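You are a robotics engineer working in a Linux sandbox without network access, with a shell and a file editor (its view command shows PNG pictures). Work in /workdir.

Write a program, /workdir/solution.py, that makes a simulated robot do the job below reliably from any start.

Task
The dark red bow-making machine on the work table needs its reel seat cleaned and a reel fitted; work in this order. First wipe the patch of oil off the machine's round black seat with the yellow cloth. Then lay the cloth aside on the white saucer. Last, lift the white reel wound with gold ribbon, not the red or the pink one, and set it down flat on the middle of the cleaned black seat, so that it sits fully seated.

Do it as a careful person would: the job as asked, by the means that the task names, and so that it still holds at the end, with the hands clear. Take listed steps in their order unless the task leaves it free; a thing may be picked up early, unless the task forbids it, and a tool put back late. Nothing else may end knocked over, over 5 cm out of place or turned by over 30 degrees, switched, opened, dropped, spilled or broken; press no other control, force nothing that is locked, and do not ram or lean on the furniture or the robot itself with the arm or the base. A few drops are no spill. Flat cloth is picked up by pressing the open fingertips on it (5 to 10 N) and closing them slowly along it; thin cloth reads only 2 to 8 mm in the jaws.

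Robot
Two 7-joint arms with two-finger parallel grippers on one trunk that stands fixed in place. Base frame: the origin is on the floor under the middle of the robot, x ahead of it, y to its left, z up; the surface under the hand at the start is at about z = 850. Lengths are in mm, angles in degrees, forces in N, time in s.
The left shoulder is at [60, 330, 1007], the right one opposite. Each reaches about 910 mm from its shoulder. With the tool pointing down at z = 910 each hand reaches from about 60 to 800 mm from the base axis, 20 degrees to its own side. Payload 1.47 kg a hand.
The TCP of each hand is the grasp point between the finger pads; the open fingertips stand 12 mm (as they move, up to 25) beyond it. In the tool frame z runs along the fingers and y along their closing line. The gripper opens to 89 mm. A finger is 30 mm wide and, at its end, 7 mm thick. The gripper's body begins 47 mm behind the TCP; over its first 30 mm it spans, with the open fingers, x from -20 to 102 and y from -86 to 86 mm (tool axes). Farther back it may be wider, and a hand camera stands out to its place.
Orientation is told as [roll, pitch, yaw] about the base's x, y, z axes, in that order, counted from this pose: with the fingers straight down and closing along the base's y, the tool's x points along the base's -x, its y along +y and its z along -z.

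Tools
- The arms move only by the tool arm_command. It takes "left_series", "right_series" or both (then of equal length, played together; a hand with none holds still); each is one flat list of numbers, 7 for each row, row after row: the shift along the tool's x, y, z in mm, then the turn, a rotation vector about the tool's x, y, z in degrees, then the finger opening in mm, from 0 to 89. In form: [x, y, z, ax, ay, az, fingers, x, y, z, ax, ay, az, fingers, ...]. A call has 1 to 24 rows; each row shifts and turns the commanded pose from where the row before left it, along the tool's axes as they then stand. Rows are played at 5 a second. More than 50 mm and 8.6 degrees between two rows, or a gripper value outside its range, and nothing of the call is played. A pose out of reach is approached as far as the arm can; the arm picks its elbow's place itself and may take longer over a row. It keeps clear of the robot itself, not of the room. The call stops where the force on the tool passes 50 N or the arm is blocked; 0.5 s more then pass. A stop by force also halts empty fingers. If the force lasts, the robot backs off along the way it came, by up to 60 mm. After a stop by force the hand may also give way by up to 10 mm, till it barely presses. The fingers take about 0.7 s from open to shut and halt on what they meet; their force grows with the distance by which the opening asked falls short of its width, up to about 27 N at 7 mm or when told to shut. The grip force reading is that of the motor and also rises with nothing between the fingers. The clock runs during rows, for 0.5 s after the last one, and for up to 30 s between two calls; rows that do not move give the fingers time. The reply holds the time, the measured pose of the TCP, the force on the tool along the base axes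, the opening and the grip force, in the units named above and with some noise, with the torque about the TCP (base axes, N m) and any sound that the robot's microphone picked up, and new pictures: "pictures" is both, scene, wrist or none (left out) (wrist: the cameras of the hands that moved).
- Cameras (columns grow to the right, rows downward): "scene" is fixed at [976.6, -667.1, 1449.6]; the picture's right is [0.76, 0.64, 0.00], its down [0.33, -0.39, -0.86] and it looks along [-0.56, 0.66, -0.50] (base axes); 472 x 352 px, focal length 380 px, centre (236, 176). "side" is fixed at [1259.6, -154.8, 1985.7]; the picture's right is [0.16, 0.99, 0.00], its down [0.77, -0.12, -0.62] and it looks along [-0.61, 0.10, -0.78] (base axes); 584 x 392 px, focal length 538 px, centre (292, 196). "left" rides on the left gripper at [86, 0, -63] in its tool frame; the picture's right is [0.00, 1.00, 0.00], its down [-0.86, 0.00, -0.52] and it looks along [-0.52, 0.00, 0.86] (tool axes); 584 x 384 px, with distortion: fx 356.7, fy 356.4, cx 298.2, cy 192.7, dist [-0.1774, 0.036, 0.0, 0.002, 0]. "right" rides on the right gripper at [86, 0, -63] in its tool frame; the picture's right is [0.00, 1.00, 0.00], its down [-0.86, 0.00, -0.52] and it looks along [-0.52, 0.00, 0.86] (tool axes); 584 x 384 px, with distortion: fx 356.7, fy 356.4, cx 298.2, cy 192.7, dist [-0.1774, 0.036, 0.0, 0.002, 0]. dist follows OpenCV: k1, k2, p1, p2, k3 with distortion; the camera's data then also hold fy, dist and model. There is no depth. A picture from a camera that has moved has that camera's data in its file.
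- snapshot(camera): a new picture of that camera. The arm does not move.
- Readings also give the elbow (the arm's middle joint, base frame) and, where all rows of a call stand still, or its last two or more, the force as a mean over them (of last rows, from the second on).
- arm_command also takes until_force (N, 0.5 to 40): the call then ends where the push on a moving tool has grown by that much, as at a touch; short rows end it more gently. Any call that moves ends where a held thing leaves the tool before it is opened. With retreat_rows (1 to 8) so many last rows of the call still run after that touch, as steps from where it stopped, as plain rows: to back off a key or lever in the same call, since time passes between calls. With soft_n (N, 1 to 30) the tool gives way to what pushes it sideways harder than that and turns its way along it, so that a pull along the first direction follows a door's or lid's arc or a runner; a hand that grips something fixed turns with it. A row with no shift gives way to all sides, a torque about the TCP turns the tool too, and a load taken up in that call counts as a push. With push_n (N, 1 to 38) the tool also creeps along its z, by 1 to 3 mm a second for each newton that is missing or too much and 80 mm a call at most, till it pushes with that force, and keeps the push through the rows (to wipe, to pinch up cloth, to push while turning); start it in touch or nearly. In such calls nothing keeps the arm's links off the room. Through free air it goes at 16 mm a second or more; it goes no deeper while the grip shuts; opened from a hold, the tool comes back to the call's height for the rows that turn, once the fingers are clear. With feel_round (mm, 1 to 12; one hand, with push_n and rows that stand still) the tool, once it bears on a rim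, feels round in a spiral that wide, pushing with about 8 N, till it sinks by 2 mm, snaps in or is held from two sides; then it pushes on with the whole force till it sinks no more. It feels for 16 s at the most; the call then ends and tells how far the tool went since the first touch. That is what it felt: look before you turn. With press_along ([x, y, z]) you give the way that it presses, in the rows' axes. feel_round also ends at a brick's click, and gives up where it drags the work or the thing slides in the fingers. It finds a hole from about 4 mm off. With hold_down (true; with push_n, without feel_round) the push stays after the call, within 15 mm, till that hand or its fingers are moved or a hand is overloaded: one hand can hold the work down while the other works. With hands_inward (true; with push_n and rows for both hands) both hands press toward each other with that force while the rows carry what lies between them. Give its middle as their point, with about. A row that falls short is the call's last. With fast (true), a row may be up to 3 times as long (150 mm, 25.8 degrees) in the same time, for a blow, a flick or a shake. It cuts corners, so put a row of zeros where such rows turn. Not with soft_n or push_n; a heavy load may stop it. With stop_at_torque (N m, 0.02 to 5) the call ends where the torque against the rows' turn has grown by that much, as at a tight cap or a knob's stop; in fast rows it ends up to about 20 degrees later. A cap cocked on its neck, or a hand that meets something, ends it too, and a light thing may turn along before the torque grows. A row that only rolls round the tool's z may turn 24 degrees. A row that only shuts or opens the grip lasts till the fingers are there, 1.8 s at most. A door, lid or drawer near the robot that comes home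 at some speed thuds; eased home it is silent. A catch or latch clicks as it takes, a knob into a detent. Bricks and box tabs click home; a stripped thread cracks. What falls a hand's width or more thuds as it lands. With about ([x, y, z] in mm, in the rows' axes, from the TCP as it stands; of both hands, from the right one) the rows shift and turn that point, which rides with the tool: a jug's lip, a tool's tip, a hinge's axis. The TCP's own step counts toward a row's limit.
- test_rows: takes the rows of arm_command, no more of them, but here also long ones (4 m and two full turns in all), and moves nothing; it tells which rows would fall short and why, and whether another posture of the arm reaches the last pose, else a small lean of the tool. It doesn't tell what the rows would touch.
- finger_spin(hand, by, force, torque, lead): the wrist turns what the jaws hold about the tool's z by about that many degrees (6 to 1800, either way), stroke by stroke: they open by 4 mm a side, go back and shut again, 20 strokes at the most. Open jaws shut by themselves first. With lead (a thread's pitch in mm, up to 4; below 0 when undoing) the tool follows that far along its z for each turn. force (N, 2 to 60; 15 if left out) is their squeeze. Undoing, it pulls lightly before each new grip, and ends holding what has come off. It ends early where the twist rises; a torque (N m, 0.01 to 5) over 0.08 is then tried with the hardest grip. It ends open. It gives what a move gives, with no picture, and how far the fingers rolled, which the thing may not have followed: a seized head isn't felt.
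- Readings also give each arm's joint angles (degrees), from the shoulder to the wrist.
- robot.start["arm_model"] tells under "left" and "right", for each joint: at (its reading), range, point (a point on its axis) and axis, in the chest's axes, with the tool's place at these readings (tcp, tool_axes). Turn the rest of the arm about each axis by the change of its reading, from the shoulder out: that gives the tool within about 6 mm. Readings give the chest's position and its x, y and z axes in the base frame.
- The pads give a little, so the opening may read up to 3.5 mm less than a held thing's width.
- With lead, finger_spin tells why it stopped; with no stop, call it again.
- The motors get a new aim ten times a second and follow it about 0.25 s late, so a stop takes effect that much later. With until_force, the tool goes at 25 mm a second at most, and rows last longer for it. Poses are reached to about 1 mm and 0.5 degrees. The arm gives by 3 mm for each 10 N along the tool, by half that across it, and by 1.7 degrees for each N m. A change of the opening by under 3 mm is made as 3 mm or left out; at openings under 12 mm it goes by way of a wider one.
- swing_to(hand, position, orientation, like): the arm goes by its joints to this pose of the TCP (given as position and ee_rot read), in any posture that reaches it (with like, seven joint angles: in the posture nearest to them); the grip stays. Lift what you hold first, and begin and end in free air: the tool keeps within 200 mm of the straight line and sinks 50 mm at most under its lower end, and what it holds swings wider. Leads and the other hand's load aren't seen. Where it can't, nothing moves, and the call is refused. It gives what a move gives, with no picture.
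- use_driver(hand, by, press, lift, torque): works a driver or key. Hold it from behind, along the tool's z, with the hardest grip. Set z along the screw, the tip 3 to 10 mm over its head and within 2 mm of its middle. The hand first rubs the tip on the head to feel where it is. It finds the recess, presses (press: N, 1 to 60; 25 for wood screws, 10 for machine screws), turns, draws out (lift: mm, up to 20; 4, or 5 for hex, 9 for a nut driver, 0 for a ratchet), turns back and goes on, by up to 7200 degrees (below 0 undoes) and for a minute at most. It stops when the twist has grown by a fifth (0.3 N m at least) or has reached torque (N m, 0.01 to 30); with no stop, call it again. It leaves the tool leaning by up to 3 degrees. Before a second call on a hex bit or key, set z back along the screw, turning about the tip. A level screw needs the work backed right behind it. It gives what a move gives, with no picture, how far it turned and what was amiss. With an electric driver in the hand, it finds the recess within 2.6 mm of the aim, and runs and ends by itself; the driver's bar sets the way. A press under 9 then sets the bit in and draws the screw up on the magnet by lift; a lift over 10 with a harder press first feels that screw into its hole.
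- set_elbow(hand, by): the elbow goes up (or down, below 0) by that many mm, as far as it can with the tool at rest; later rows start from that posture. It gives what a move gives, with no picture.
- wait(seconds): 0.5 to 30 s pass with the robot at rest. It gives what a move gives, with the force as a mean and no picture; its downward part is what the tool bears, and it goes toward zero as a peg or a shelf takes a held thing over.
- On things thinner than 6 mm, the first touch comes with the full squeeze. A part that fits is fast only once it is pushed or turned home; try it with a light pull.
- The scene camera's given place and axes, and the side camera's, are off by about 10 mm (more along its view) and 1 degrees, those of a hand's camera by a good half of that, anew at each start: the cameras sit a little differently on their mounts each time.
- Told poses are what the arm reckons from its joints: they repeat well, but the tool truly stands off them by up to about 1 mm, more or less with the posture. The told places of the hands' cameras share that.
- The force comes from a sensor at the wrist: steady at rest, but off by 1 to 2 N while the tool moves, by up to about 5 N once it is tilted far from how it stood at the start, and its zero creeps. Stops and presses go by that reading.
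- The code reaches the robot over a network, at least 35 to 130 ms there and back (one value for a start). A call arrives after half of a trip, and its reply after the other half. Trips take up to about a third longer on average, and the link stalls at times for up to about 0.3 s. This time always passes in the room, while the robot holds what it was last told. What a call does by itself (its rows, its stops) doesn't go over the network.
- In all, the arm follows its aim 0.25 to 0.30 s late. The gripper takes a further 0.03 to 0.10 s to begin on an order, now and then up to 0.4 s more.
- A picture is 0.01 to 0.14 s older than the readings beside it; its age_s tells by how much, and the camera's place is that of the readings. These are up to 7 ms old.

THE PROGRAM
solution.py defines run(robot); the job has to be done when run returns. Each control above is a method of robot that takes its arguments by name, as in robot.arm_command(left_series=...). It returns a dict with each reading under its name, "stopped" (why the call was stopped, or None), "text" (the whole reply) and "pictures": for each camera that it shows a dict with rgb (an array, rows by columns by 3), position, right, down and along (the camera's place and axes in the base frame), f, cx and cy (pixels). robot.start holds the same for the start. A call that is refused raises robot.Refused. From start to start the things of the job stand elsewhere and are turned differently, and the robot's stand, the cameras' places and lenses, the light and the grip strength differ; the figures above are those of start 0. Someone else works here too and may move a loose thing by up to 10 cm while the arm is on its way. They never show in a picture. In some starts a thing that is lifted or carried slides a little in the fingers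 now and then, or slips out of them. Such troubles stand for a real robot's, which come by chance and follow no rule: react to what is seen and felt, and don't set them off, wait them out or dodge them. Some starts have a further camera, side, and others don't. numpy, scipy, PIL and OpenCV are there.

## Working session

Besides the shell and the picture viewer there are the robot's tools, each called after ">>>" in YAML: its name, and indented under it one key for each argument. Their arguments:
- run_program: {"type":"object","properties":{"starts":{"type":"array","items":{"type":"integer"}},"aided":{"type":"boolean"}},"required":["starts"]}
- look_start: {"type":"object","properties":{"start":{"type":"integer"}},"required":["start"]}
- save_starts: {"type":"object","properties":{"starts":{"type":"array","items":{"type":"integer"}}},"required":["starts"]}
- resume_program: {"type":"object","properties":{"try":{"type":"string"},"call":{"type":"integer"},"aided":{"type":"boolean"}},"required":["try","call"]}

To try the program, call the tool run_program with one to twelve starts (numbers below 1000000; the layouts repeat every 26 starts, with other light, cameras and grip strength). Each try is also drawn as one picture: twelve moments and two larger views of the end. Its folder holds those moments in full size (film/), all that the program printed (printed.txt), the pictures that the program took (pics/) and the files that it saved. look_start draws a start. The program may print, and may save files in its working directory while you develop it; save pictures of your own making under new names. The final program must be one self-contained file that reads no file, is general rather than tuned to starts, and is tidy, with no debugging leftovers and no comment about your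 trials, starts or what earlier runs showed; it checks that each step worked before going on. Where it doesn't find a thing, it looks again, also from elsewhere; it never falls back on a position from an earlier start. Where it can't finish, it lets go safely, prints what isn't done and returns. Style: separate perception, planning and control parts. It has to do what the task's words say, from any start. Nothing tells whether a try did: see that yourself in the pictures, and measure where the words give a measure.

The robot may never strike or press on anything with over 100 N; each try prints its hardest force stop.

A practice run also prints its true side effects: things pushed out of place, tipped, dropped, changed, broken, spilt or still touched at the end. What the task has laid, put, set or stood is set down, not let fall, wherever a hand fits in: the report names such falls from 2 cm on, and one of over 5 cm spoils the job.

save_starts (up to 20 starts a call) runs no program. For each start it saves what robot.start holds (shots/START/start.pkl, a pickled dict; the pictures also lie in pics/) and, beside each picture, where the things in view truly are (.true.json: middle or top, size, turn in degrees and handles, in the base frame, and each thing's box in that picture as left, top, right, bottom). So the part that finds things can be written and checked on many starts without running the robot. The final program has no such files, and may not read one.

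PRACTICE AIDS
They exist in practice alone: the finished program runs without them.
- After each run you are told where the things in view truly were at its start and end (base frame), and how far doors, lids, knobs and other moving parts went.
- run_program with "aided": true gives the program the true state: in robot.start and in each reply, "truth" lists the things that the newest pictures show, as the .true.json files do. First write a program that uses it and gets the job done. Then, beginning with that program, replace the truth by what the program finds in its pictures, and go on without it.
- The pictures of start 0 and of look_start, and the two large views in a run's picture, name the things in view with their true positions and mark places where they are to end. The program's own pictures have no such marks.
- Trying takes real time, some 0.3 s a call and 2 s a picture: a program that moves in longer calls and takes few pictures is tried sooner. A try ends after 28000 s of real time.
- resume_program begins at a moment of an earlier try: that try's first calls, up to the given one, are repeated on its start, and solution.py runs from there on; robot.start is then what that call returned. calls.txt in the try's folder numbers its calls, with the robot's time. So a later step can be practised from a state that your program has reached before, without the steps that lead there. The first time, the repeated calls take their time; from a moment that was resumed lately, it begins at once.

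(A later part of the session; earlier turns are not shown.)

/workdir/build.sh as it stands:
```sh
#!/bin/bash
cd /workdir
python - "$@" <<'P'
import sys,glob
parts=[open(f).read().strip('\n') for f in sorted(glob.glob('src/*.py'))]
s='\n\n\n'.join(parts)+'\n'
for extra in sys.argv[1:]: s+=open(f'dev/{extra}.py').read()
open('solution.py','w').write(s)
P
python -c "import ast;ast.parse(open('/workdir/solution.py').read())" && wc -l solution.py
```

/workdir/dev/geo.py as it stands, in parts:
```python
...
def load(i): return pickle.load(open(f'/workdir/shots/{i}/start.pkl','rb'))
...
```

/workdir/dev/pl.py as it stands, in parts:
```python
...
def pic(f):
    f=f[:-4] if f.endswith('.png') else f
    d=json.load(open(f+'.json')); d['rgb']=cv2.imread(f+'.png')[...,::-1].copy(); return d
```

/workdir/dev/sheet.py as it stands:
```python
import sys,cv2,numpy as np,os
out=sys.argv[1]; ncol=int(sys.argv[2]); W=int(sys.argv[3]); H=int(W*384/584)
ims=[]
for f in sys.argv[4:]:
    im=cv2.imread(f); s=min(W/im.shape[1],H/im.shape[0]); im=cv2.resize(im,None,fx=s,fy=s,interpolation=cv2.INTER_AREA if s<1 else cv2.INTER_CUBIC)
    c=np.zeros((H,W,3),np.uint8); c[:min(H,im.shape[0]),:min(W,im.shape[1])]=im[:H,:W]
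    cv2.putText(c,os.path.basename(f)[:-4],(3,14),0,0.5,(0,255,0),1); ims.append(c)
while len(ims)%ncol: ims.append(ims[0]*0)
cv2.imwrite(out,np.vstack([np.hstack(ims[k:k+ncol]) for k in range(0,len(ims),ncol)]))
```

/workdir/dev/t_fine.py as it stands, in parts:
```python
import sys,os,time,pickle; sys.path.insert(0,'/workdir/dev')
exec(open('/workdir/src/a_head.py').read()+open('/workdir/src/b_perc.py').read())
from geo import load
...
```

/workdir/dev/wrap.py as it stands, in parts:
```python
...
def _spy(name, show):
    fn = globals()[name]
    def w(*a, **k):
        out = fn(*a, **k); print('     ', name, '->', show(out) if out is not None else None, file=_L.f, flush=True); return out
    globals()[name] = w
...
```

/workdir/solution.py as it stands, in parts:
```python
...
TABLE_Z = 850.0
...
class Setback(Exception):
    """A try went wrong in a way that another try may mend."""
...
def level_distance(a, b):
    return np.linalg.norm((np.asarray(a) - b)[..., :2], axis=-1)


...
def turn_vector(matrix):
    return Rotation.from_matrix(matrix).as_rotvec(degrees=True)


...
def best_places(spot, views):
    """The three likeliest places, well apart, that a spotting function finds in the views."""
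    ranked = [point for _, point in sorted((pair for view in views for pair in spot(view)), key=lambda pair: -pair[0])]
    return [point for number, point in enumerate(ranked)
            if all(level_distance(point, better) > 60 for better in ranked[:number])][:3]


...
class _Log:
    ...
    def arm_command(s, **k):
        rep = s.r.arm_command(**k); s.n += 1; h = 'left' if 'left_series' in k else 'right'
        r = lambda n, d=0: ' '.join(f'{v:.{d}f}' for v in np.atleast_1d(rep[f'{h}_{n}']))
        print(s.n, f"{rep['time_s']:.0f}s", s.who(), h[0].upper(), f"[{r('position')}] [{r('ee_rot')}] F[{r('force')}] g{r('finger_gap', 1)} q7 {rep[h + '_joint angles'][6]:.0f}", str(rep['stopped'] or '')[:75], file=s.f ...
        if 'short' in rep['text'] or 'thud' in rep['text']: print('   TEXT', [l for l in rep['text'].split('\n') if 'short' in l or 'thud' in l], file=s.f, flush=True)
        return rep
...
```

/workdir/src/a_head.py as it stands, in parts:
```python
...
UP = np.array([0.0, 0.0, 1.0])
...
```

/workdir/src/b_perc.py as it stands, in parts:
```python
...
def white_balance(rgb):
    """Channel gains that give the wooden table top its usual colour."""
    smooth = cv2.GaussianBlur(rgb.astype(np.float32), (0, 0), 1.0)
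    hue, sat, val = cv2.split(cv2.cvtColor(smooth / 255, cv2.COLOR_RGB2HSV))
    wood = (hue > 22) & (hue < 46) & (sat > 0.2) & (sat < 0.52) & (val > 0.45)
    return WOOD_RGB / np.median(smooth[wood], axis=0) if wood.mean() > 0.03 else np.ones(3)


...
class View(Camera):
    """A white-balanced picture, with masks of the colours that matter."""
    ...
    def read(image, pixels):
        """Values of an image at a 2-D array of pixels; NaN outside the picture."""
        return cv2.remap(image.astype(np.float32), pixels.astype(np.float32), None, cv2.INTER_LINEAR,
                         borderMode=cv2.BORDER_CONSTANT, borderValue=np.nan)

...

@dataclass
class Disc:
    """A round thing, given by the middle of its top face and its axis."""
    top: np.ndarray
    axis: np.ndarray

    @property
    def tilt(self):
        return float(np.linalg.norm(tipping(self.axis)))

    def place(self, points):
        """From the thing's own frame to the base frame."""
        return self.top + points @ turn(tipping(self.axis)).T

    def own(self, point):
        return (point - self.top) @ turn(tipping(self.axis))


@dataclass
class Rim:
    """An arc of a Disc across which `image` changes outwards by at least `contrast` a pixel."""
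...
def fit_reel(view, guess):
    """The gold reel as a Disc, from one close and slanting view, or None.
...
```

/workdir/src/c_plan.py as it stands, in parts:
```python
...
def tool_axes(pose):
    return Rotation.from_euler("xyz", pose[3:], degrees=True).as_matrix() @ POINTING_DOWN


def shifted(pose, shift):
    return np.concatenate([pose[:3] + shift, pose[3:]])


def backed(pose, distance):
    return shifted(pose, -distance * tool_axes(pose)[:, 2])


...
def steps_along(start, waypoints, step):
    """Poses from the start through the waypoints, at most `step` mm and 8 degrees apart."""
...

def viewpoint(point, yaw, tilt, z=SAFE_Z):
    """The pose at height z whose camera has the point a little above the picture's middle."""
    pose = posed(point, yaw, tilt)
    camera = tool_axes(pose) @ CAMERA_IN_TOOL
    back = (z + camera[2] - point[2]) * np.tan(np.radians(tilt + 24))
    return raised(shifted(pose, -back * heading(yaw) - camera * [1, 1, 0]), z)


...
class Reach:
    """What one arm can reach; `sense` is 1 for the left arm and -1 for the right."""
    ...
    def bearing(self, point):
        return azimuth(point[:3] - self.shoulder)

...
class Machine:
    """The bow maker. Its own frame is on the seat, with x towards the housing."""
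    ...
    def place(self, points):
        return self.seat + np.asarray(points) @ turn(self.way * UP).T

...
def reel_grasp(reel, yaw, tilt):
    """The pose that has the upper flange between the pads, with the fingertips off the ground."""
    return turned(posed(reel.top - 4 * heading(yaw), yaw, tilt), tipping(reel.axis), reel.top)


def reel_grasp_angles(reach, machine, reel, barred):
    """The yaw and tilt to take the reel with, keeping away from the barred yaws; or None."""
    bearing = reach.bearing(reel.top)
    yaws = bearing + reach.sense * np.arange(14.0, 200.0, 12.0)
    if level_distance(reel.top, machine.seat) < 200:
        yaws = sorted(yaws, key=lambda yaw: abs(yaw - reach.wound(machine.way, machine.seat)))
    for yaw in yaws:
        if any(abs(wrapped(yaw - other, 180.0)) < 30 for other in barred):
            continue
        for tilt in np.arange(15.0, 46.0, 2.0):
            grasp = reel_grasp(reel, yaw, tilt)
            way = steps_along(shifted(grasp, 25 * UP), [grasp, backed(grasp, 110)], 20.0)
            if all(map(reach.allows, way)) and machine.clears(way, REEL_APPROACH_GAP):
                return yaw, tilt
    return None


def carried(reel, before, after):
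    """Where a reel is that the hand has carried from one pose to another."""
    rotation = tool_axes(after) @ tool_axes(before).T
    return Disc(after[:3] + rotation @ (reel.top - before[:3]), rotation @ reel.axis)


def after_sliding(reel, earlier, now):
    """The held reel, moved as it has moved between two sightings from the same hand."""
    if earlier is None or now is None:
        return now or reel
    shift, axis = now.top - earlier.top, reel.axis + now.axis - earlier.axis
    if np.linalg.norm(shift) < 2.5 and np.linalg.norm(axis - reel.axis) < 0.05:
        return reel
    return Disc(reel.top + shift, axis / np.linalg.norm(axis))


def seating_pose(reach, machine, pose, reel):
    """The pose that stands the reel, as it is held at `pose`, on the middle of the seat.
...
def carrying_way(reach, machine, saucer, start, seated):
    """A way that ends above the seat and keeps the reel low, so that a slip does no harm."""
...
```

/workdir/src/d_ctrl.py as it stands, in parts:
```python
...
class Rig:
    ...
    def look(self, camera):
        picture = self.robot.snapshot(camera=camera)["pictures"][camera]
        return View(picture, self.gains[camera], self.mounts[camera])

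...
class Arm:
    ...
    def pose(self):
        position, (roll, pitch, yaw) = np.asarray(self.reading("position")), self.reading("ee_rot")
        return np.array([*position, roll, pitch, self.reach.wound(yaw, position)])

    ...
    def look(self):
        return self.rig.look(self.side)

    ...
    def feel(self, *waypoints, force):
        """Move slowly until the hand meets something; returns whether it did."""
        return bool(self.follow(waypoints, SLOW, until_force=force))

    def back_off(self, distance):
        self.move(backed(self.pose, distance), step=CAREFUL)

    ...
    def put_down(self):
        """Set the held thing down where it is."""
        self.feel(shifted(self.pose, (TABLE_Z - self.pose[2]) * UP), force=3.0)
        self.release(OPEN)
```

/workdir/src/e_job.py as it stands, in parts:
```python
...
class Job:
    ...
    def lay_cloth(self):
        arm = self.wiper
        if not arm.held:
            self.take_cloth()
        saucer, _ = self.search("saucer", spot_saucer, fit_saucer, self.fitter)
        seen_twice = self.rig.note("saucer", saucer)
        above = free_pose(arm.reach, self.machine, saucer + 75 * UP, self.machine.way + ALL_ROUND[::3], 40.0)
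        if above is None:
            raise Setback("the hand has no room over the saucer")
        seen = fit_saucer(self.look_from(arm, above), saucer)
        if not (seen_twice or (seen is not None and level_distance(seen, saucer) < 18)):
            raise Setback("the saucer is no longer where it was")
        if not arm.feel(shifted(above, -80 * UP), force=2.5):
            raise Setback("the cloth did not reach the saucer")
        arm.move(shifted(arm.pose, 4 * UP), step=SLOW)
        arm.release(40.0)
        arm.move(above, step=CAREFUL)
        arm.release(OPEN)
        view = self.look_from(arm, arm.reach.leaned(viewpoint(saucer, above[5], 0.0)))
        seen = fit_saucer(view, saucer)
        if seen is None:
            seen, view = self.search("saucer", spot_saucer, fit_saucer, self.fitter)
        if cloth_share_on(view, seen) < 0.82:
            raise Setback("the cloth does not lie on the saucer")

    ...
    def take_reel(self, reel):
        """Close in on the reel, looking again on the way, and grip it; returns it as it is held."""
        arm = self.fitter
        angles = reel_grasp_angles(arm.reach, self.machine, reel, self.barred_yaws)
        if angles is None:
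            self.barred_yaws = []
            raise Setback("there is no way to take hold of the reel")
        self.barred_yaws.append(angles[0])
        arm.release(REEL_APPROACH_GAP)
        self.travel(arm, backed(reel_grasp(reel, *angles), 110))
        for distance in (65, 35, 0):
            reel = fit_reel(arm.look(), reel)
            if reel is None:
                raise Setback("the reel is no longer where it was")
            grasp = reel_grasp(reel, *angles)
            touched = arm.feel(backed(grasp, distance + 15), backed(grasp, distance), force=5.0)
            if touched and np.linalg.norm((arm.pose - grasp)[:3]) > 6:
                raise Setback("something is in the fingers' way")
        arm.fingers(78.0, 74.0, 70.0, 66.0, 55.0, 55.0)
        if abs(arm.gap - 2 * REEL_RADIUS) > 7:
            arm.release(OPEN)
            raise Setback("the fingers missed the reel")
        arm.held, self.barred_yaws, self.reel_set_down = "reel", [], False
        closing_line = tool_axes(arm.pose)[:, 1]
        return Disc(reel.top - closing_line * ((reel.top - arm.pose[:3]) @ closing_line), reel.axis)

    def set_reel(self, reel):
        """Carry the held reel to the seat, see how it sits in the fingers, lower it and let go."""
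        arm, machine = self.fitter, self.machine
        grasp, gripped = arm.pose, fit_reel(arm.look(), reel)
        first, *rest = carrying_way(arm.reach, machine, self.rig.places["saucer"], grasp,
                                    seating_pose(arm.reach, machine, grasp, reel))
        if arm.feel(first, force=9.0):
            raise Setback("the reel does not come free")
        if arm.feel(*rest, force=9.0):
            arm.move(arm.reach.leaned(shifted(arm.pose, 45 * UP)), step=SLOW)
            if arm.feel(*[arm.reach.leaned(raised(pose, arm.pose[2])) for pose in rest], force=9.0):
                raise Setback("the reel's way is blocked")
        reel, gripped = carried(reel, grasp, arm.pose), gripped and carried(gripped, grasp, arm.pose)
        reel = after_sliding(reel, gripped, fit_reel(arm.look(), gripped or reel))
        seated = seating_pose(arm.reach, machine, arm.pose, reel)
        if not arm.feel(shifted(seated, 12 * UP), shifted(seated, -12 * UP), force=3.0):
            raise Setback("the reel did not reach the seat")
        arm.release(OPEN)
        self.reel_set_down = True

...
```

```bash
cd /workdir && ls runs | tail -5; cat dev/wrap.py; tail -40 runs/012_start9/log.txt | cut -c1-260; ls runs/012_start9/pics | tail -12
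```

```text
011_start5
011_start7
011_start8
012_start16
012_start9


# ---- dev wrapper ----
import sys as _sys, time as _time
class _Log:
    def __init__(s, r):
        s.r = r; s.start = r.start; s.Refused = r.Refused; s.n = 0; s.f = open('log.txt', 'w'); s.seen = {}
    def who(s):
        f = _sys._getframe(2); out = []
        while f and f.f_code.co_name not in ('persist', 'run'):
            if f.f_code.co_name not in ('play', 'follow', 'look', 'go', '<listcomp>', 'travel', 'arm_command', 'snapshot', 'look_from'): out.append(f.f_code.co_name)
            f = f.f_back
        return '/'.join(out[::-1])
    def truth(s, rep):
        for t in rep.get('truth') or []:
            if t['name'] in ('polishing cloth', 'saucer', 'ribbon reel', 'tissue paper'):
                c = np.array(t['centre']); k = t['name']
                if k == 'ribbon reel' and c[0] > 950: continue
                if k not in s.seen or np.linalg.norm(s.seen[k] - c) > 3:
                    s.seen[k] = c; print('      truth', k, c, t.get('tilt', ''), file=s.f, flush=True)
    def snapshot(s, **k):
        rep = s.r.snapshot(**k); s.n += 1
        print(s.n, s.who(), 'SNAP', k['camera'], file=s.f, flush=True); s.truth(rep); return rep
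    def arm_command(s, **k):
        rep = s.r.arm_command(**k); s.n += 1; h = 'left' if 'left_series' in k else 'right'
        r = lambda n, d=0: ' '.join(f'{v:.{d}f}' for v in np.atleast_1d(rep[f'{h}_{n}']))
        print(s.n, f"{rep['time_s']:.0f}s", s.who(), h[0].upper(), f"[{r('position')}] [{r('ee_rot')}] F[{r('force')}] g{r('finger_gap', 1)} q7 {rep[h + '_joint angles'][6]:.0f}", str(rep['stopped'] or '')[:75], file=s.f, flush=True)
        if 'short' in rep['text'] or 'thud' in rep['text']: print('   TEXT', [l for l in rep['text'].split('\n') if 'short' in l or 'thud' in l], file=s.f, flush=True)
        return rep
def _spy(name, show):
    fn = globals()[name]
    def w(*a, **k):
        out = fn(*a, **k); print('     ', name, '->', show(out) if out is not None else None, file=_L.f, flush=True); return out
    globals()[name] = w
_run = run
def run(robot):
    global _L
    np.set_printoptions(suppress=True, precision=1, linewidth=150)
    _L = _Log(robot); _L.truth(robot.start)
    _spy('fit_reel', lambda r: f'{r.top} tilt {r.tilt:.1f}'); _spy('fit_saucer', str); _spy('find_oil', len); _spy('calibrate', lambda o: f'{o[0]} {o[1]}')
    _spy('housing_direction', lambda d: round(d, 1)); _spy('find_cloth', lambda c: f'{c.centre} {c.area / CLOTH_AREA:.2f} {c.direction:.0f}')
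    _spy('fit_seat', lambda o: o[0]); _spy('cloth_share_on', lambda o: round(o, 2)); _spy('fit_disc', lambda o: round(float(o[2]), 2)); _spy('after_sliding', lambda r: f'{r.top} tilt {r.tilt:.1f}'); _spy('reel_grasp_angles', lambda o: np.array(o))
    _run(_fault(_L) if '_fault' in globals() else _L)
96 199s seat_reel/take_reel/feel L [760 254 961] [0 -15 8] F[0 1 1] g84.0 q7 -176 
97 seat_reel/take_reel SNAP left
      fit_disc -> 0.92
      fit_disc -> 1.0
      fit_reel -> [780.9 255.8 899.2] tilt 0.2
98 202s seat_reel/take_reel/feel L [768 254 933] [1 -15 8] F[0 0 1] g84.0 q7 -175 
99 seat_reel/take_reel SNAP left
      fit_disc -> 0.92
      fit_disc -> 1.0
      fit_reel -> [781.  255.9 899.3] tilt 0.4
100 205s seat_reel/take_reel/feel L [777 256 899] [-0 -16 8] F[0 1 1] g84.0 q7 -176 
101 207s seat_reel/take_reel/fingers L [777 255 900] [-0 -16 8] F[0 1 1] g67.3 q7 -176 
102 seat_reel/set_reel SNAP left
      fit_disc -> 0.83
      fit_disc -> 0.95
      fit_reel -> [781.3 255.8 899.5] tilt 0.5
103 210s seat_reel/set_reel/feel L [777 256 918] [-0 -16 8] F[0 1 3] g66.9 q7 -176 
104 216s seat_reel/set_reel/feel L [664 217 917] [0 -16 44] F[1 0 1] g66.9 q7 -130 
105 221s seat_reel/set_reel/feel L [551 189 916] [-0 -16 76] F[0 1 1] g66.9 q7 -89 
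106 226s seat_reel/set_reel/feel L [460 202 916] [-0 -15 90] F[0 0 1] g66.9 q7 -52 
107 seat_reel/set_reel SNAP left
      truth ribbon reel [460. 205. 884.] 0
      fit_disc -> 0.26
      fit_disc -> 0.29
      fit_reel -> None
      after_sliding -> [460.  206.1 916.1] tilt 0.2
108 227s seat_reel/set_reel/feel L [460 202 916] [-0 -15 90] F[0 0 2] g66.9 q7 -52 stopped in row 2 (left hand): the force on the tool changed by as much as w
109 229s seat_reel/set_reel/release/fingers L [460 202 916] [-0 -15 90] F[-0 0 2] g88.7 q7 -52 
110 231s seat_reel/back_off/move L [459 181 994] [-0 -15 90] F[0 0 1] g88.7 q7 -50 
111 seat_reel SNAP left
      fit_disc -> 0.92
      fit_disc -> 1.0
      fit_reel -> [460.4 206.5 897.6] tilt 0.2
112 236s check_cloth/_bad/search/look_at/move L [518 38 1064] [0 -0 -10] F[-0 0 0] g88.7 q7 -135 
113 check_cloth/_bad/search/look_at SNAP left
      fit_disc -> 0.62
      fit_saucer -> [545.7  33.2 871.4]
      find_cloth -> [544.   35.6 871.4] 0.35 101
      cloth_share_on -> 0.93
114 240s finish/withdraw/move L [368 440 1149] [-0 -0 45] F[-1 -0 1] g88.7 q7 -113 
121_left.json
121_left.png
123_left.json
123_left.png
126_left.json
126_left.png
133_left.json
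133_left.png
137_left.json
137_left.png
139_left.json
139_left.png
```

```bash
cd /workdir && python dev/sheet.py /tmp/s9.png 2 584 runs/012_start9/pics/123_left.png runs/012_start9/pics/126_left.png runs/012_start9/pics/133_left.png runs/012_start9/pics/137_left.png; cat runs/012_start9/printed.txt; ls runs/012_start9; tail -22 runs/012_start9/calls.txt | cut -c1-200; sed -n '/^90 /,/^97 /p' runs/012_start9/log.txt | cut -c1-200
```

```text
While wiping the seat: the cloth is no longer where it was.
While laying the cloth on the saucer: the saucer is no longer where it was.
While seating the gold reel: the reel is no longer where it was.
The job is done.
calls.txt
film
film.png
log.txt
pics
printed.txt
solution.py
93 193.5 s arm_command
94 196.0 s arm_command
95 196.2 s snapshot
96 199.4 s arm_command
97 199.5 s snapshot
98 202.1 s arm_command
99 202.3 s snapshot
100 205.2 s arm_command
101 207.3 s arm_command
102 207.5 s snapshot
103 210.0 s arm_command
104 215.5 s arm_command
105 221.0 s arm_command
106 225.9 s arm_command
107 226.1 s snapshot
108 227.3 s arm_command
109 229.4 s arm_command
110 231.3 s arm_command
111 231.4 s snapshot
112 235.9 s arm_command
113 236.1 s snapshot
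114 239.7 s arm_command
90 seat_reel/_bad/search/look_at SNAP left
91 191s seat_reel/_bad/search/look_at/move L [705 215 1065] [0 -20 29] F[0 1 2] g84.0 q7 -147 
92 seat_reel/_bad/search/look_at SNAP left
      fit_disc -> 0.93
      fit_disc -> 1.0
      fit_reel -> [780.6 256.4 899.2] tilt 0.3
      reel_grasp_angles -> [ 8.2 15. ]
93 194s seat_reel/take_reel/release/fingers L [705 215 1065] [0 -20 29] F[0 1 2] g84.0 q7 -147 
94 196s seat_reel/take_reel/move L [749 251 1006] [0 -15 8] F[0 0 1] g84.0 q7 -175 
95 seat_reel/take_reel SNAP left
      fit_disc -> 0.92
      fit_disc -> 1.0
      fit_reel -> [780.9 256.2 899. ] tilt 0.2
96 199s seat_reel/take_reel/feel L [760 254 961] [0 -15 8] F[0 1 1] g84.0 q7 -176 
97 seat_reel/take_reel SNAP left
```

View /tmp/s9.png

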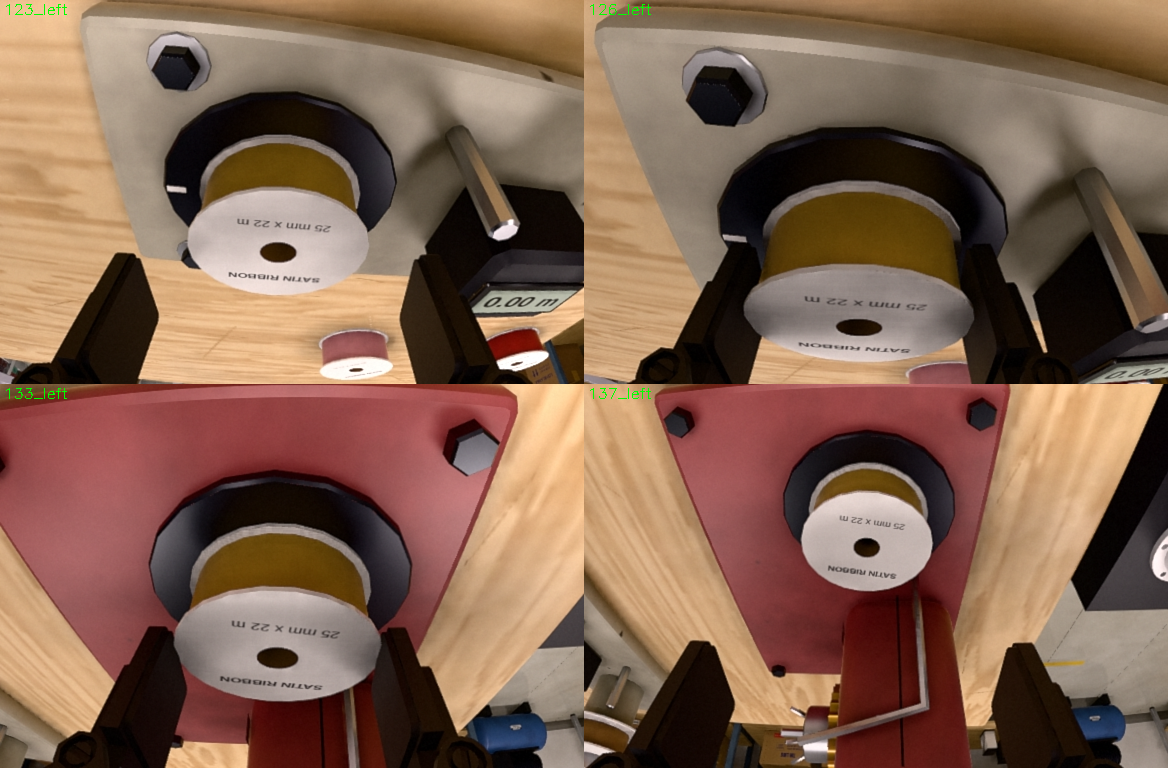

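```bash
cd /workdir && for k in take_cloth/feel rub_seat/feel lay_cloth/feel; do echo == $k; grep -h "$k" runs/01[012]*/log.txt | sed -E 's/^[0-9]+ [0-9]+s [^ ]+ //' | cut -c1-75 | awk '{print $4, $5,$6,$7,$8,$9,$10,$11, $14}' | sort | uniq | head -30 | paste - - ; done; echo; grep -h -B1 "set_reel/release" runs/01[012]*/log.txt | grep feel | cut -c1-110; grep -h "q7" runs/01[012]*/log.txt | awk '{for(i=1;i<=NF;i++) if($i=="q7") print $(i+1), $3}' | sort -n | awk '$1<-168 || $1>168' | uniq -c | head -40
```

```text
== take_cloth/feel
863] [-0 -0 93] F[0 0 1] g88.8 stopped	863] [0 -0 91] F[-0 -0 1] g88.8 stopped
863] [0 -0 93] F[-0 -0 1] g88.7 stopped	863] [0 0 90] F[-0 -0 1] g88.8 stopped
863] [0 0 90] F[0 -0 0] g88.9 stopped	863] [0 0 90] F[0 0 1] g88.7 stopped
863] [0 0 90] F[0 0 1] g88.9 stopped	863] [0 0 92] F[-0 -0 1] g88.9 stopped
863] [0 0 92] F[0 0 1] g88.8 stopped	863] [0 0 92] F[0 0 1] g88.9 stopped
864] [-0 -0 93] F[0 -0 1] g88.8 stopped	864] [-0 0 91] F[0 -0 1] g88.7 stopped
864] [0 -0 90] F[0 -0 1] g88.7 stopped	864] [0 -0 90] F[0 0 1] g88.7 stopped
864] [0 0 81] F[0 -0 1] g88.9 stopped	864] [0 0 90] F[-0 0 1] g88.7 stopped
864] [0 0 90] F[-0 0 1] g88.8 stopped	864] [0 0 90] F[0 -0 0] g88.9 stopped
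864] [0 0 93] F[0 0 1] g88.8 stopped	878] [-0 0 90] F[-1 -0 2] g89.2 stopped
== rub_seat/feel
897] [-0 -0 90] F[-0 0 2] g2.4 stopped	897] [-0 -0 90] F[0 -0 1] g2.9 stopped
897] [-0 -0 90] F[0 0 1] g2.4 stopped	897] [-0 -0 90] F[0 0 2] g2.4 stopped
897] [-0 -0 90] F[0 1 2] g7.5 stopped	897] [-0 0 90] F[0 0 1] g2.4 stopped
897] [-0 0 90] F[1 1 2] g2.3 stopped	897] [0 -0 91] F[-0 0 1] g2.3 stopped
897] [0 0 90] F[0 0 1] g5.9 stopped	897] [0 0 90] F[0 0 2] g2.4 stopped
899] [-0 -0 90] F[0 0 2] g7.2 stopped	899] [0 0 90] F[-0 -0 1] g7.2 stopped
899] [0 0 90] F[0 0 2] g2.5 stopped	900] [0 -0 90] F[-0 0 2] g2.0 stopped
900] [0 -0 90] F[0 0 2] g2.4 stopped	900] [0 0 90] F[0 -0 1] g2.4 stopped
901] [-0 -0 90] F[0 0 0] g2.4 stopped	903] [0 0 90] F[0 0 2] g2.1 stopped
== lay_cloth/feel
883] [0 0 90] F[-0 0 1] g2.4 stopped	884] [-0 -0 90] F[-0 0 1] g2.4 stopped
884] [-0 -0 90] F[0 -0 2] g2.5 stopped	884] [-0 -0 90] F[0 0 1] g2.4 stopped
884] [-0 -0 90] F[0 0 2] g2.4 stopped	884] [-0 -0 90] F[0 0 2] g2.9 stopped
884] [-0 0 90] F[0 0 1] g3.5 stopped	884] [-1 -0 90] F[0 -0 1] g7.5 stopped
884] [0 -0 90] F[0 0 1] g2.3 stopped	885] [-8 -6 91] F[-0 0 1] g2.3 stopped
885] [-8 -6 91] F[-0 0 2] g7.2 stopped	885] [0 -0 90] F[0 0 2] g2.4 stopped
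885] [0 0 90] F[0 0 1] g2.4 stopped	885] [0 0 90] F[0 0 2] g2.4 stopped
888] [-0 -0 91] F[0 0 1] g2.4 stopped	888] [0 0 90] F[0 0 2] g2.0 stopped
889] [-0 -0 90] F[0 0 1] g2.1 stopped	

96 183s seat_reel/set_reel/feel L [460 149 903] [0 -17 90] F[-1 0 0] g66.9 q7 -54 stopped in row 5 (left hand)
80 162s seat_reel/set_reel/feel L [461 152 899] [-0 -15 90] F[0 -0 0] g67.1 q7 -62 stopped in row 12 (left han
79 155s seat_reel/set_reel/feel L [460 101 897] [0 -16 90] F[0 0 0] g67.6 q7 -53 stopped in row 7 (left hand):
79 154s seat_reel/set_reel/feel L [460 200 898] [0 -15 90] F[0 0 1] g67.2 q7 -57 stopped in row 7 (left hand):
79 161s seat_reel/set_reel/feel L [460 149 896] [-0 -15 90] F[0 -0 0] g67.7 q7 -56 stopped in row 7 (left hand
80 162s seat_reel/set_reel/feel L [461 199 898] [0 -15 90] F[-0 0 0] g67.3 q7 -57 stopped in row 6 (left hand)
79 168s seat_reel/set_reel/feel L [460 199 897] [-0 -15 90] F[-0 1 -0] g67.1 q7 -56 stopped in row 7 (left han
79 168s seat_reel/set_reel/feel L [560 108 896] [0 -34 90] F[0 -0 0] g68.0 q7 -70 stopped in row 7 (left hand)
79 157s seat_reel/set_reel/feel L [461 200 898] [0 -15 90] F[0 1 -0] g67.2 q7 -58 stopped in row 6 (left hand)
81 158s seat_reel/set_reel/feel L [459 99 898] [0 -15 90] F[0 0 0] g68.0 q7 -52 stopped in row 6 (left hand): 
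151 358s seat_reel/set_reel/feel L [461 151 898] [-0 -15 90] F[0 -1 1] g66.8 q7 -44 stopped in row 12 (left ha
114 278s seat_reel/set_reel/feel L [458 202 898] [-0 -15 90] F[0 0 0] g66.9 q7 -76 stopped in row 6 (left hand
105 211s seat_reel/set_reel/feel L [560 105 896] [-0 -34 90] F[-0 -0 0] g68.0 q7 -72 stopped in row 7 (left ha
106 213s seat_reel/set_reel/feel L [461 202 905] [1 -15 90] F[-0 1 -0] g67.7 q7 -58 stopped in row 5 (left han
117 257s seat_reel/set_reel/feel L [460 99 899] [-0 -16 90] F[0 0 1] g66.8 q7 -63 stopped in row 6 (left hand)
101 216s seat_reel/set_reel/feel L [461 101 897] [-0 -15 90] F[0 0 0] g68.0 q7 -67 stopped in row 6 (left hand
108 227s seat_reel/set_reel/feel L [460 202 916] [-0 -15 90] F[0 0 2] g66.9 q7 -52 stopped in row 2 (left hand
      2 -176 seat_reel/set_reel/feel
      1 -176 seat_reel/set_reel/move
     10 -176 seat_reel/take_reel/feel
      4 -176 seat_reel/take_reel/fingers
      1 -176 seat_reel/take_reel/move
      8 -175 seat_reel/take_reel/feel
      3 -175 seat_reel/take_reel/fingers
      5 -175 seat_reel/take_reel/move
      1 -174 seat_reel/set_reel/feel
      2 -174 seat_reel/set_reel/move
      1 -174 seat_reel/take_reel/feel
      1 -173 seat_reel/set_reel/feel
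      1 -173 seat_reel/set_reel/move
      2 -173 seat_reel/take_reel/feel
      3 -173 seat_reel/take_reel/move
      1 -172 seat_reel/set_reel/feel
      6 -172 seat_reel/take_reel/feel
      2 -172 seat_reel/take_reel/fingers
      1 -171 seat_reel/set_reel/move
      3 -171 seat_reel/take_reel/feel
      1 -171 seat_reel/take_reel/fingers
      3 -171 seat_reel/take_reel/move
      1 -170 seat_reel/set_reel/move
      3 -170 seat_reel/take_reel/feel
      1 -170 seat_reel/take_reel/fingers
      1 -169 seat_reel/take_reel/move
```

```bash
cd /workdir && cat dev/pl.py dev/q3.py dev/summ.py; ls shots | sort -n | tr '\n' ' '; cat shots/0/pics/*scene.true.json 2>/dev/null | head -c 1500; ls shots/0 shots/0/pics
```

```text
import json,cv2,numpy as np,glob
exec(''.join(open(f).read()+'\n' for f in sorted(glob.glob('/workdir/src/*.py'))))
np.set_printoptions(suppress=True,precision=1,linewidth=150)
def pic(f):
    f=f[:-4] if f.endswith('.png') else f
    d=json.load(open(f+'.json')); d['rgb']=cv2.imread(f+'.png')[...,::-1].copy(); return d
exec(open('/workdir/dev/pl.py').read())
import time
reach=Reach(np.array([60,330,1007.]),1)
for seat,r,sa in (((460,155),(780,205),(519,-17)),((460,155),(780,205),(647,102)),((460,205),(789,250),(599,-95)),((560,105),(880,155),(685,-100)),((460,155),(590,230),(519,-17)),((460,155),(480,150),(519,-17)),((460,155),(530,190),(519,-17)),((460,155),(870,230),(519,-17)),((460,155),(600,400),(519,-17))):
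    m=Machine(np.array([*seat,870.]),90.); reel=Disc(np.array([*r,900.]),UP); t=time.time()
    a=reel_grasp_angles(reach,m,reel,[])
    if a is None: print(r,None); continue
    g=reel_grasp(reel,*a); s=seating_pose(reach,m,g,reel)
    print(r,np.round(a),*[w.round().astype(int) for w in carrying_way(reach,m,np.array([*sa,870.]),g,s)],round(time.time()-t,2))
import sys,re,glob,numpy as np
for d in sorted(glob.glob(f'runs/{sys.argv[1]}_start*'),key=lambda s:int(s.split('start')[1])):
    L=open(d+'/log.txt').read().split('\n')
    F=[(max(abs(float(x)) for x in m.group(1).split()),l.split()[2].split('/')[-2:]) for l in L if (m:=re.search(r'F\[(.*?)\]',l))]
    oil=[l.split()[-1] for l in L if 'find_oil' in l]
    gap=[re.search(r' g([\d.]+)',l).group(1) for l in L if 'take_cloth/move' in l][-1:]
    cal=[l.split('->')[1] for l in L if 'calibrate' in l]
    k=[i for i,l in enumerate(L) if 'held_reel' in l]
    held=[re.sub(r'\s+',' ',' '.join(x for x in L[i+1:i+3] if 'SNAP' not in x and 'F[' not in x)).replace('truth ribbon reel','T').replace('fit_reel ->','') for i in k]
    tr=[re.sub(r'\s+',' ',l) for l in L[4:] if 'truth' in l and ('saucer' in l or 'tissue' in l)]
    print(d.split('/')[1],'Fmax',max(F)[0],'oil',','.join(oil),'gap',*gap,re.sub(r'\s+',' ',cal[0]) if cal else '',*held,*tr,[l for l in L if 'TEXT' in l][:3] or '')
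0 1 2 3 4 5 6 7 8 9 10 11 12 13 14 15 16 17 18 19 20 21 22 23 24 25 26 27 28 29 30 31 32 33 34 35 36 37 38 39 100 101 102 103 104 105 106 107 108 109 110 111 112 113 114 115 116 117 118 119 {"time_s": 0.0, "things": [{"name": "polishing cloth", "centre": [443.0, -362.0, 851.0], "corners": [[534.0, -445.0, 851.0], [524.0, -268.0, 851.0], [347.0, -277.0, 852.0], [356.0, -453.0, 851.0]], "top_z": 852.0, "own_corners": [[347.0, -277.0, 852.0], [356.0, -453.0, 851.0], [534.0, -445.0, 851.0], [524.0, -268.0, 851.0]], "lies_open": 1.0, "box": [83, 234, 204, 324]}, {"name": "saucer", "centre": [519.0, -17.0, 860.0], "size": [150.0, 148.0, 20.0], "yaw": -143.0, "tilt": 0, "foot_top_z": [850.0, 871.0], "box": [243, 190, 303, 225]}, {"name": "ribbon reel", "centre": [780.0, 205.0, 886.0], "size": [68.0, 68.0, 28.0], "yaw": -90.0, "tilt": 0, "foot_top_z": [872.0, 900.0], "box": [395, 189, 426, 214]}, {"name": "bow maker reel seat", "top": [460.0, 155.0, 870.0], "size": [80.0, 80.0], "yaw": 90.0}, {"name": "bow maker crank", "centre": [440.0, 372.0, 989.0], "handles": [[440.0, 387.0, 1005.0]], "moves": "turns", "axis": [0.0, 1.0, 0.0], "pivot": [440.0, 345.0, 950.0], "now": -0.0, "shut_open": [0.0, 360.0], "box": [321, 99, 337, 113]}, {"name": "tissue paper", "centre": [480.0, -130.0, 850.0], "corners": [[580.0, -230.0, 850.0], [580.0, -30.0, 851.0], [380.0, -30.0, 850.0], [380.0, -230.0, 851.0]], "top_z": 851.0, "own_corners": [[380.0, -30.0, 850.0], [380.0, -230.0, 851.0], [580.0, -230.0, 850.0], [580.0, -30.0, 851.0]], "lies_open": 1.0, "box": [174, 195, 289, 270]}, {"name": "packing island bows drawer", "centre": [448.0, 200.0, 723.0], "handles": [[283.0, 200.0, 757.0]],shots/0:
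pics
start.pkl

shots/0/pics:
000_left.json
000_left.png
000_left.true.json
000_right.json
000_right.png
000_right.true.json
000_scene.json
000_scene.png
000_scene.true.json
000_side.json
000_side.png
000_side.true.json
```

```bash
cd /workdir && cat > dev/q4.py <<'E'
exec(open('/workdir/dev/pl.py').read())
import inspect
reach=Reach(np.array([60,330,1007.]),1)
seen=set()
for s in range(26):
    th=[t for f in glob.glob(f'shots/{s}/pics/*.true.json') for t in json.load(open(f))['things']]
    r=[t for t in th if t['name']=='ribbon reel' and t['centre'][0]<950]; se=[t for t in th if t['name']=='bow maker reel seat']
    if not r: print(s,'no reel'); continue
    r=np.array(r[0]['centre'])+14*UP; m=Machine(np.array(se[0]['top']),90.)
    out=[]
    for off in (14,22,30):
        yaw=reach.bearing(r)+off
        for tilt in np.arange(15.,56,2):
            g=reel_grasp(Disc(r,UP),yaw,tilt); way=steps_along(shifted(g,25*UP),[g,backed(g,110)],20.)
            if all(map(reach.allows,way)): break
        else: tilt=None
        out.append(tilt)
    print(s,r,m.seat,round(reach.bearing(r)),out)
E
python dev/q4.py
cat > dev/q5.py <<'E'
exec(open('/workdir/dev/pl.py').read())
p=pic('runs/012_start9/pics/133_left.png'); g=white_balance(pic('runs/012_start9/pics/000_left.png')['rgb']) if glob.glob('runs/012_start9/pics/000_left.png') else np.ones(3)
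v=View(p,g)
for dz in (0,5,10,15,20,25):
    r=fit_reel(v,Disc(np.array([460,206.1,916.1-dz]),UP)); print(dz,r and (r.top,r.tilt))
E
python dev/q5.py
```

```text
0 [780. 205. 900.] [460. 155. 870.] -10 [np.float64(15.0), np.float64(15.0), np.float64(15.0)]
1 [780. 255. 900.] [460. 205. 870.] -6 [np.float64(15.0), np.float64(15.0), np.float64(15.0)]
2 [780. 205. 900.] [460. 155. 870.] -10 [np.float64(15.0), np.float64(15.0), np.float64(15.0)]
3 [780. 255. 900.] [460. 205. 870.] -6 [np.float64(15.0), np.float64(15.0), np.float64(15.0)]
4 [789. 250. 900.] [460. 205. 870.] -6 [np.float64(15.0), np.float64(15.0), np.float64(15.0)]
5 [880. 155. 900.] [560. 105. 870.] -12 [np.float64(35.0), np.float64(37.0), np.float64(41.0)]
6 [780. 255. 900.] [460. 205. 870.] -6 [np.float64(15.0), np.float64(15.0), np.float64(15.0)]
7 [780. 255. 900.] [460. 205. 870.] -6 [np.float64(15.0), np.float64(15.0), np.float64(15.0)]
8 [780. 155. 900.] [460. 105. 870.] -14 [np.float64(15.0), np.float64(15.0), np.float64(15.0)]
9 [780. 255. 900.] [460. 205. 870.] -6 [np.float64(15.0), np.float64(15.0), np.float64(15.0)]
10 [780. 255. 900.] [460. 205. 870.] -6 [np.float64(15.0), np.float64(15.0), np.float64(15.0)]
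11 [780. 255. 900.] [460. 205. 870.] -6 [np.float64(15.0), np.float64(15.0), np.float64(15.0)]
12 [780. 205. 900.] [460. 155. 870.] -10 [np.float64(15.0), np.float64(15.0), np.float64(15.0)]
13 [780. 255. 900.] [460. 205. 870.] -6 [np.float64(15.0), np.float64(15.0), np.float64(15.0)]
14 [780. 255. 900.] [460. 205. 870.] -6 [np.float64(15.0), np.float64(15.0), np.float64(15.0)]
15 [780. 255. 900.] [460. 205. 870.] -6 [np.float64(15.0), np.float64(15.0), np.float64(15.0)]
16 [780. 155. 900.] [460. 105. 870.] -14 [np.float64(15.0), np.float64(15.0), np.float64(15.0)]
17 [771. 157. 900.] [460. 105. 870.] -14 [np.float64(15.0), np.float64(15.0), np.float64(15.0)]
18 [780. 205. 900.] [460. 155. 870.] -10 [np.float64(15.0), np.float64(15.0), np.float64(15.0)]
19 [780. 255. 900.] [460. 205. 870.] -6 [np.float64(15.0), np.float64(15.0), np.float64(15.0)]
20 [780. 255. 900.] [460. 205. 870.] -6 [np.float64(15.0), np.float64(15.0), np.float64(15.0)]
21 [780. 155. 900.] [460. 105. 870.] -14 [np.float64(15.0), np.float64(15.0), np.float64(15.0)]
22 [780. 255. 900.] [460. 205. 870.] -6 [np.float64(15.0), np.float64(15.0), np.float64(15.0)]
23 [780. 255. 900.] [460. 205. 870.] -6 [np.float64(15.0), np.float64(15.0), np.float64(15.0)]
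24 [780. 255. 900.] [460. 205. 870.] -6 [np.float64(15.0), np.float64(15.0), np.float64(15.0)]
25 [780. 255. 900.] [460. 205. 870.] -6 [np.float64(15.0), np.float64(15.0), np.float64(15.0)]
0 None
5 None
10 (array([466.5, 205.8, 893.1]), 0.5790019107626977)
15 (array([466.5, 205.8, 893.1]), 0.5786552351273978)
20 (array([466.5, 205.8, 893.1]), 0.577100499176886)
25 (array([466.5, 205.8, 893.1]), 0.5794019999374979)
```

```bash
cd /workdir && python - <<'E'
import re
def sub(f,a,b):
    s=open(f).read(); assert s.count(a)==1,(f,a,s.count(a)); open(f,'w').write(s.replace(a,b))

# perception: the reel in the fingers
s=open('src/b_perc.py').read().rstrip('\n')
s+='''


def fit_held_reel(view, guess):
    """The reel in the fingers, which it may have slid down; or None."""
    return next(filter(None, (fit_reel(view, Disc(guess.top - slide * UP, guess.axis)) for slide in (0, 12, 22))), None)
'''
open('src/b_perc.py','w').write(s)

sub('src/c_plan.py','''    yaws = bearing + reach.sense * np.arange(14.0, 200.0, 12.0)
''','''    yaws = bearing + reach.sense * np.append(np.arange(22.0, 200.0, 12.0), 14.0)
''')
sub('src/c_plan.py','''def carried(reel, before, after):
    """Where a reel is that the hand has carried from one pose to another."""
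    rotation = tool_axes(after) @ tool_axes(before).T
    return Disc(after[:3] + rotation @ (reel.top - before[:3]), rotation @ reel.axis)


def after_sliding(reel, earlier, now):
    """The held reel, moved as it has moved between two sightings from the same hand."""
    if earlier is None or now is None:
        return now or reel
    shift, axis = now.top - earlier.top, reel.axis + now.axis - earlier.axis
    if np.linalg.norm(shift) < 2.5 and np.linalg.norm(axis - reel.axis) < 0.05:
        return reel
    return Disc(reel.top + shift, axis / np.linalg.norm(axis))
''','''@dataclass
class Grip:
    """The hand's pose as it gripped the reel, the reel then, and the camera's sighting of it (or None)."""
    pose: np.ndarray
    reel: Disc
    sighting: object

    def carried(self, reel, pose):
        rotation = tool_axes(pose) @ tool_axes(self.pose).T
        return Disc(pose[:3] + rotation @ (reel.top - self.pose[:3]), rotation @ reel.axis)

    def reel_at(self, pose, view):
        """The reel with the hand at this pose, allowing for any sliding that the view shows."""
        reel, expected = self.carried(self.reel, pose), self.carried(self.sighting or self.reel, pose)
        seen = fit_held_reel(view, expected) or expected
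        shift, axis = seen.top - expected.top, reel.axis + seen.axis - expected.axis
        if np.linalg.norm(shift) < 2.5 and np.linalg.norm(axis - reel.axis) < 0.05:
            return reel
        return Disc(reel.top + shift, axis / np.linalg.norm(axis))
''')

sub('src/d_ctrl.py','''    def back_off(self, distance):''','''    def touch_down(self, *waypoints, force, expected_z):
        """Feel the way down; a touch above the expected height has to be confirmed by a firmer one."""
        touched = self.feel(*waypoints, force=force)
        if touched and self.pose[2] > expected_z + 8:
            touched = self.feel(waypoints[-1], force=force + 2)
        return touched

    def back_off(self, distance):''')
sub('src/d_ctrl.py','''        self.feel(shifted(self.pose, (TABLE_Z - self.pose[2]) * UP), force=3.0)
''','''        self.touch_down(shifted(self.pose, (TABLE_Z - self.pose[2]) * UP), force=3.0, expected_z=TABLE_Z + 50)
''')

sub('src/e_job.py','''        if not arm.feel(shifted(above, -80 * UP), force=2.5):''','''        if not arm.touch_down(shifted(above, -80 * UP), force=2.5, expected_z=saucer[2] + 18):''')
sub('src/e_job.py','''        """Close in on the reel, looking again on the way, and grip it; returns it as it is held."""''','''        """Close in on the reel, looking again on the way, and grip it; returns the Grip."""''')
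sub('src/e_job.py','''        return Disc(reel.top - closing_line * ((reel.top - arm.pose[:3]) @ closing_line), reel.axis)
''','''        reel = Disc(reel.top - closing_line * ((reel.top - arm.pose[:3]) @ closing_line), reel.axis)
        return Grip(arm.pose, reel, fit_reel(arm.look(), reel))
''')
sub('src/e_job.py','''    def set_reel(self, reel):''','''    def set_reel(self, grip):''')
sub('src/e_job.py','''        grasp, gripped = arm.pose, fit_reel(arm.look(), reel)
        first, *rest = carrying_way(arm.reach, machine, self.rig.places["saucer"], grasp,
                                    seating_pose(arm.reach, machine, grasp, reel))
        if arm.feel(first, force=9.0):
            raise Setback("the reel does not come free")
''','''        first, *rest = carrying_way(arm.reach, machine, self.rig.places["saucer"], grip.pose,
                                    seating_pose(arm.reach, machine, grip.pose, grip.reel))
        if arm.feel(first, force=9.0):
            raise Setback("the reel does not come free")
        if grip.reel_at(arm.pose, arm.look()).top[2] < arm.pose[2] - 10:
            raise Setback("the reel has slid down to the fingertips")
''')
sub('src/e_job.py','''        reel, gripped = carried(reel, grasp, arm.pose), gripped and carried(gripped, grasp, arm.pose)
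        reel = after_sliding(reel, gripped, fit_reel(arm.look(), gripped or reel))
        seated = seating_pose(arm.reach, machine, arm.pose, reel)
        if not arm.feel(shifted(seated, 12 * UP), shifted(seated, -12 * UP), force=3.0):
''','''        seated = seating_pose(arm.reach, machine, arm.pose, grip.reel_at(arm.pose, arm.look()))
        if not arm.touch_down(shifted(seated, 12 * UP), shifted(seated, -12 * UP), force=3.0, expected_z=seated[2]):
''')
sub('dev/wrap.py',"""_spy('after_sliding', lambda r: f'{r.top} tilt {r.tilt:.1f}'); ""","")
E
./build.sh wrap; awk 'length>120' src/*.py; python -m pyflakes solution.py 2>&1 | head
```

```text
1222 solution.py
        gates = [np.concatenate([machine.place([x, y, last[2] - machine.seat[2]]), (first + share * (last - first))[3:]])
        rows = [[*(after[:3] - before[:3]) @ tool_axes(before), *turn_vector(tool_axes(before).T @ tool_axes(after)), gap]
            self.rig.readings = self.rig.robot.arm_command(**{f"{self.side}_series": np.ravel(part).tolist()}, **options)
                close = [place for place in best_places(spot, [view] if view else []) if level_distance(place, point) < 200]
python3.13: No module named pyflakes
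```

```bash
cd /workdir && python - <<'E'
def sub(f,a,b):
    s=open(f).read(); assert s.count(a)==1,(f,a,s.count(a)); open(f,'w').write(s.replace(a,b))
sub('src/c_plan.py','''        gates = [np.concatenate([machine.place([x, y, last[2] - machine.seat[2]]), (first + share * (last - first))[3:]])
''','''        height = last[2] - machine.seat[2]
        gates = [np.concatenate([machine.place([x, y, height]), (first + share * (last - first))[3:]])
''')
sub('src/c_plan.py','''def viewpoint(point''','''def step_between(before, after):
    """The shift and the rotation vector from one pose to another, in the first one's tool axes."""
    axes = tool_axes(before)
    return [*(after[:3] - before[:3]) @ axes, *turn_vector(axes.T @ tool_axes(after))]


def viewpoint(point''')
sub('src/d_ctrl.py','''        rows = [[*(after[:3] - before[:3]) @ tool_axes(before), *turn_vector(tool_axes(before).T @ tool_axes(after)), gap]
                for before''','''        rows = [[*step_between(before, after), gap]
                for before''')
sub('src/d_ctrl.py','''            self.rig.readings = self.rig.robot.arm_command(**{f"{self.side}_series": np.ravel(part).tolist()}, **options)
''','''            series = {f"{self.side}_series": np.ravel(part).tolist()}
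            self.rig.readings = self.rig.robot.arm_command(**series, **options)
''')
sub('src/e_job.py','''                close = [place for place in best_places(spot, [view] if view else []) if level_distance(place, point) < 200]
''','''                places = best_places(spot, [view] if view else [])
                close = [place for place in places if level_distance(place, point) < 200]
''')
E
./build.sh; awk 'length>120' solution.py
cat > dev/unused.py <<'E'
import ast,re,collections
src=open('/workdir/solution.py').read(); t=ast.parse(src)
words=collections.Counter(re.findall(r'[A-Za-z_]\w*',src))
names=set()
for n in ast.walk(t):
    if isinstance(n,(ast.FunctionDef,ast.ClassDef)): names.add(n.name)
    if isinstance(n,ast.Name) and isinstance(n.ctx,ast.Store): names.add(n.id)
    if isinstance(n,ast.Attribute) and isinstance(n.ctx,ast.Store): names.add(n.attr)
    if isinstance(n,ast.alias): names.add(n.asname or n.name)
    if isinstance(n,ast.arg): names.add(n.arg)
print('once only:',[n for n in names if words[n]<2])
for f in ast.walk(t):
    if isinstance(f,ast.FunctionDef):
        st={n.id for n in ast.walk(f) if isinstance(n,ast.Name) and isinstance(n.ctx,ast.Store)}|{a.arg for a in f.args.args}
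        ld={n.id for n in ast.walk(f) if isinstance(n,ast.Name) and isinstance(n.ctx,ast.Load)}
        if st-ld-{'_','self'}: print(f.name,st-ld-{'_','self'})
E
python dev/unused.py; ./build.sh wrap
```

```text
1188 solution.py
once only: ['_guess']
measure_cloth {'_guess'}
saucer_rims {'saucer'}
1231 solution.py
```

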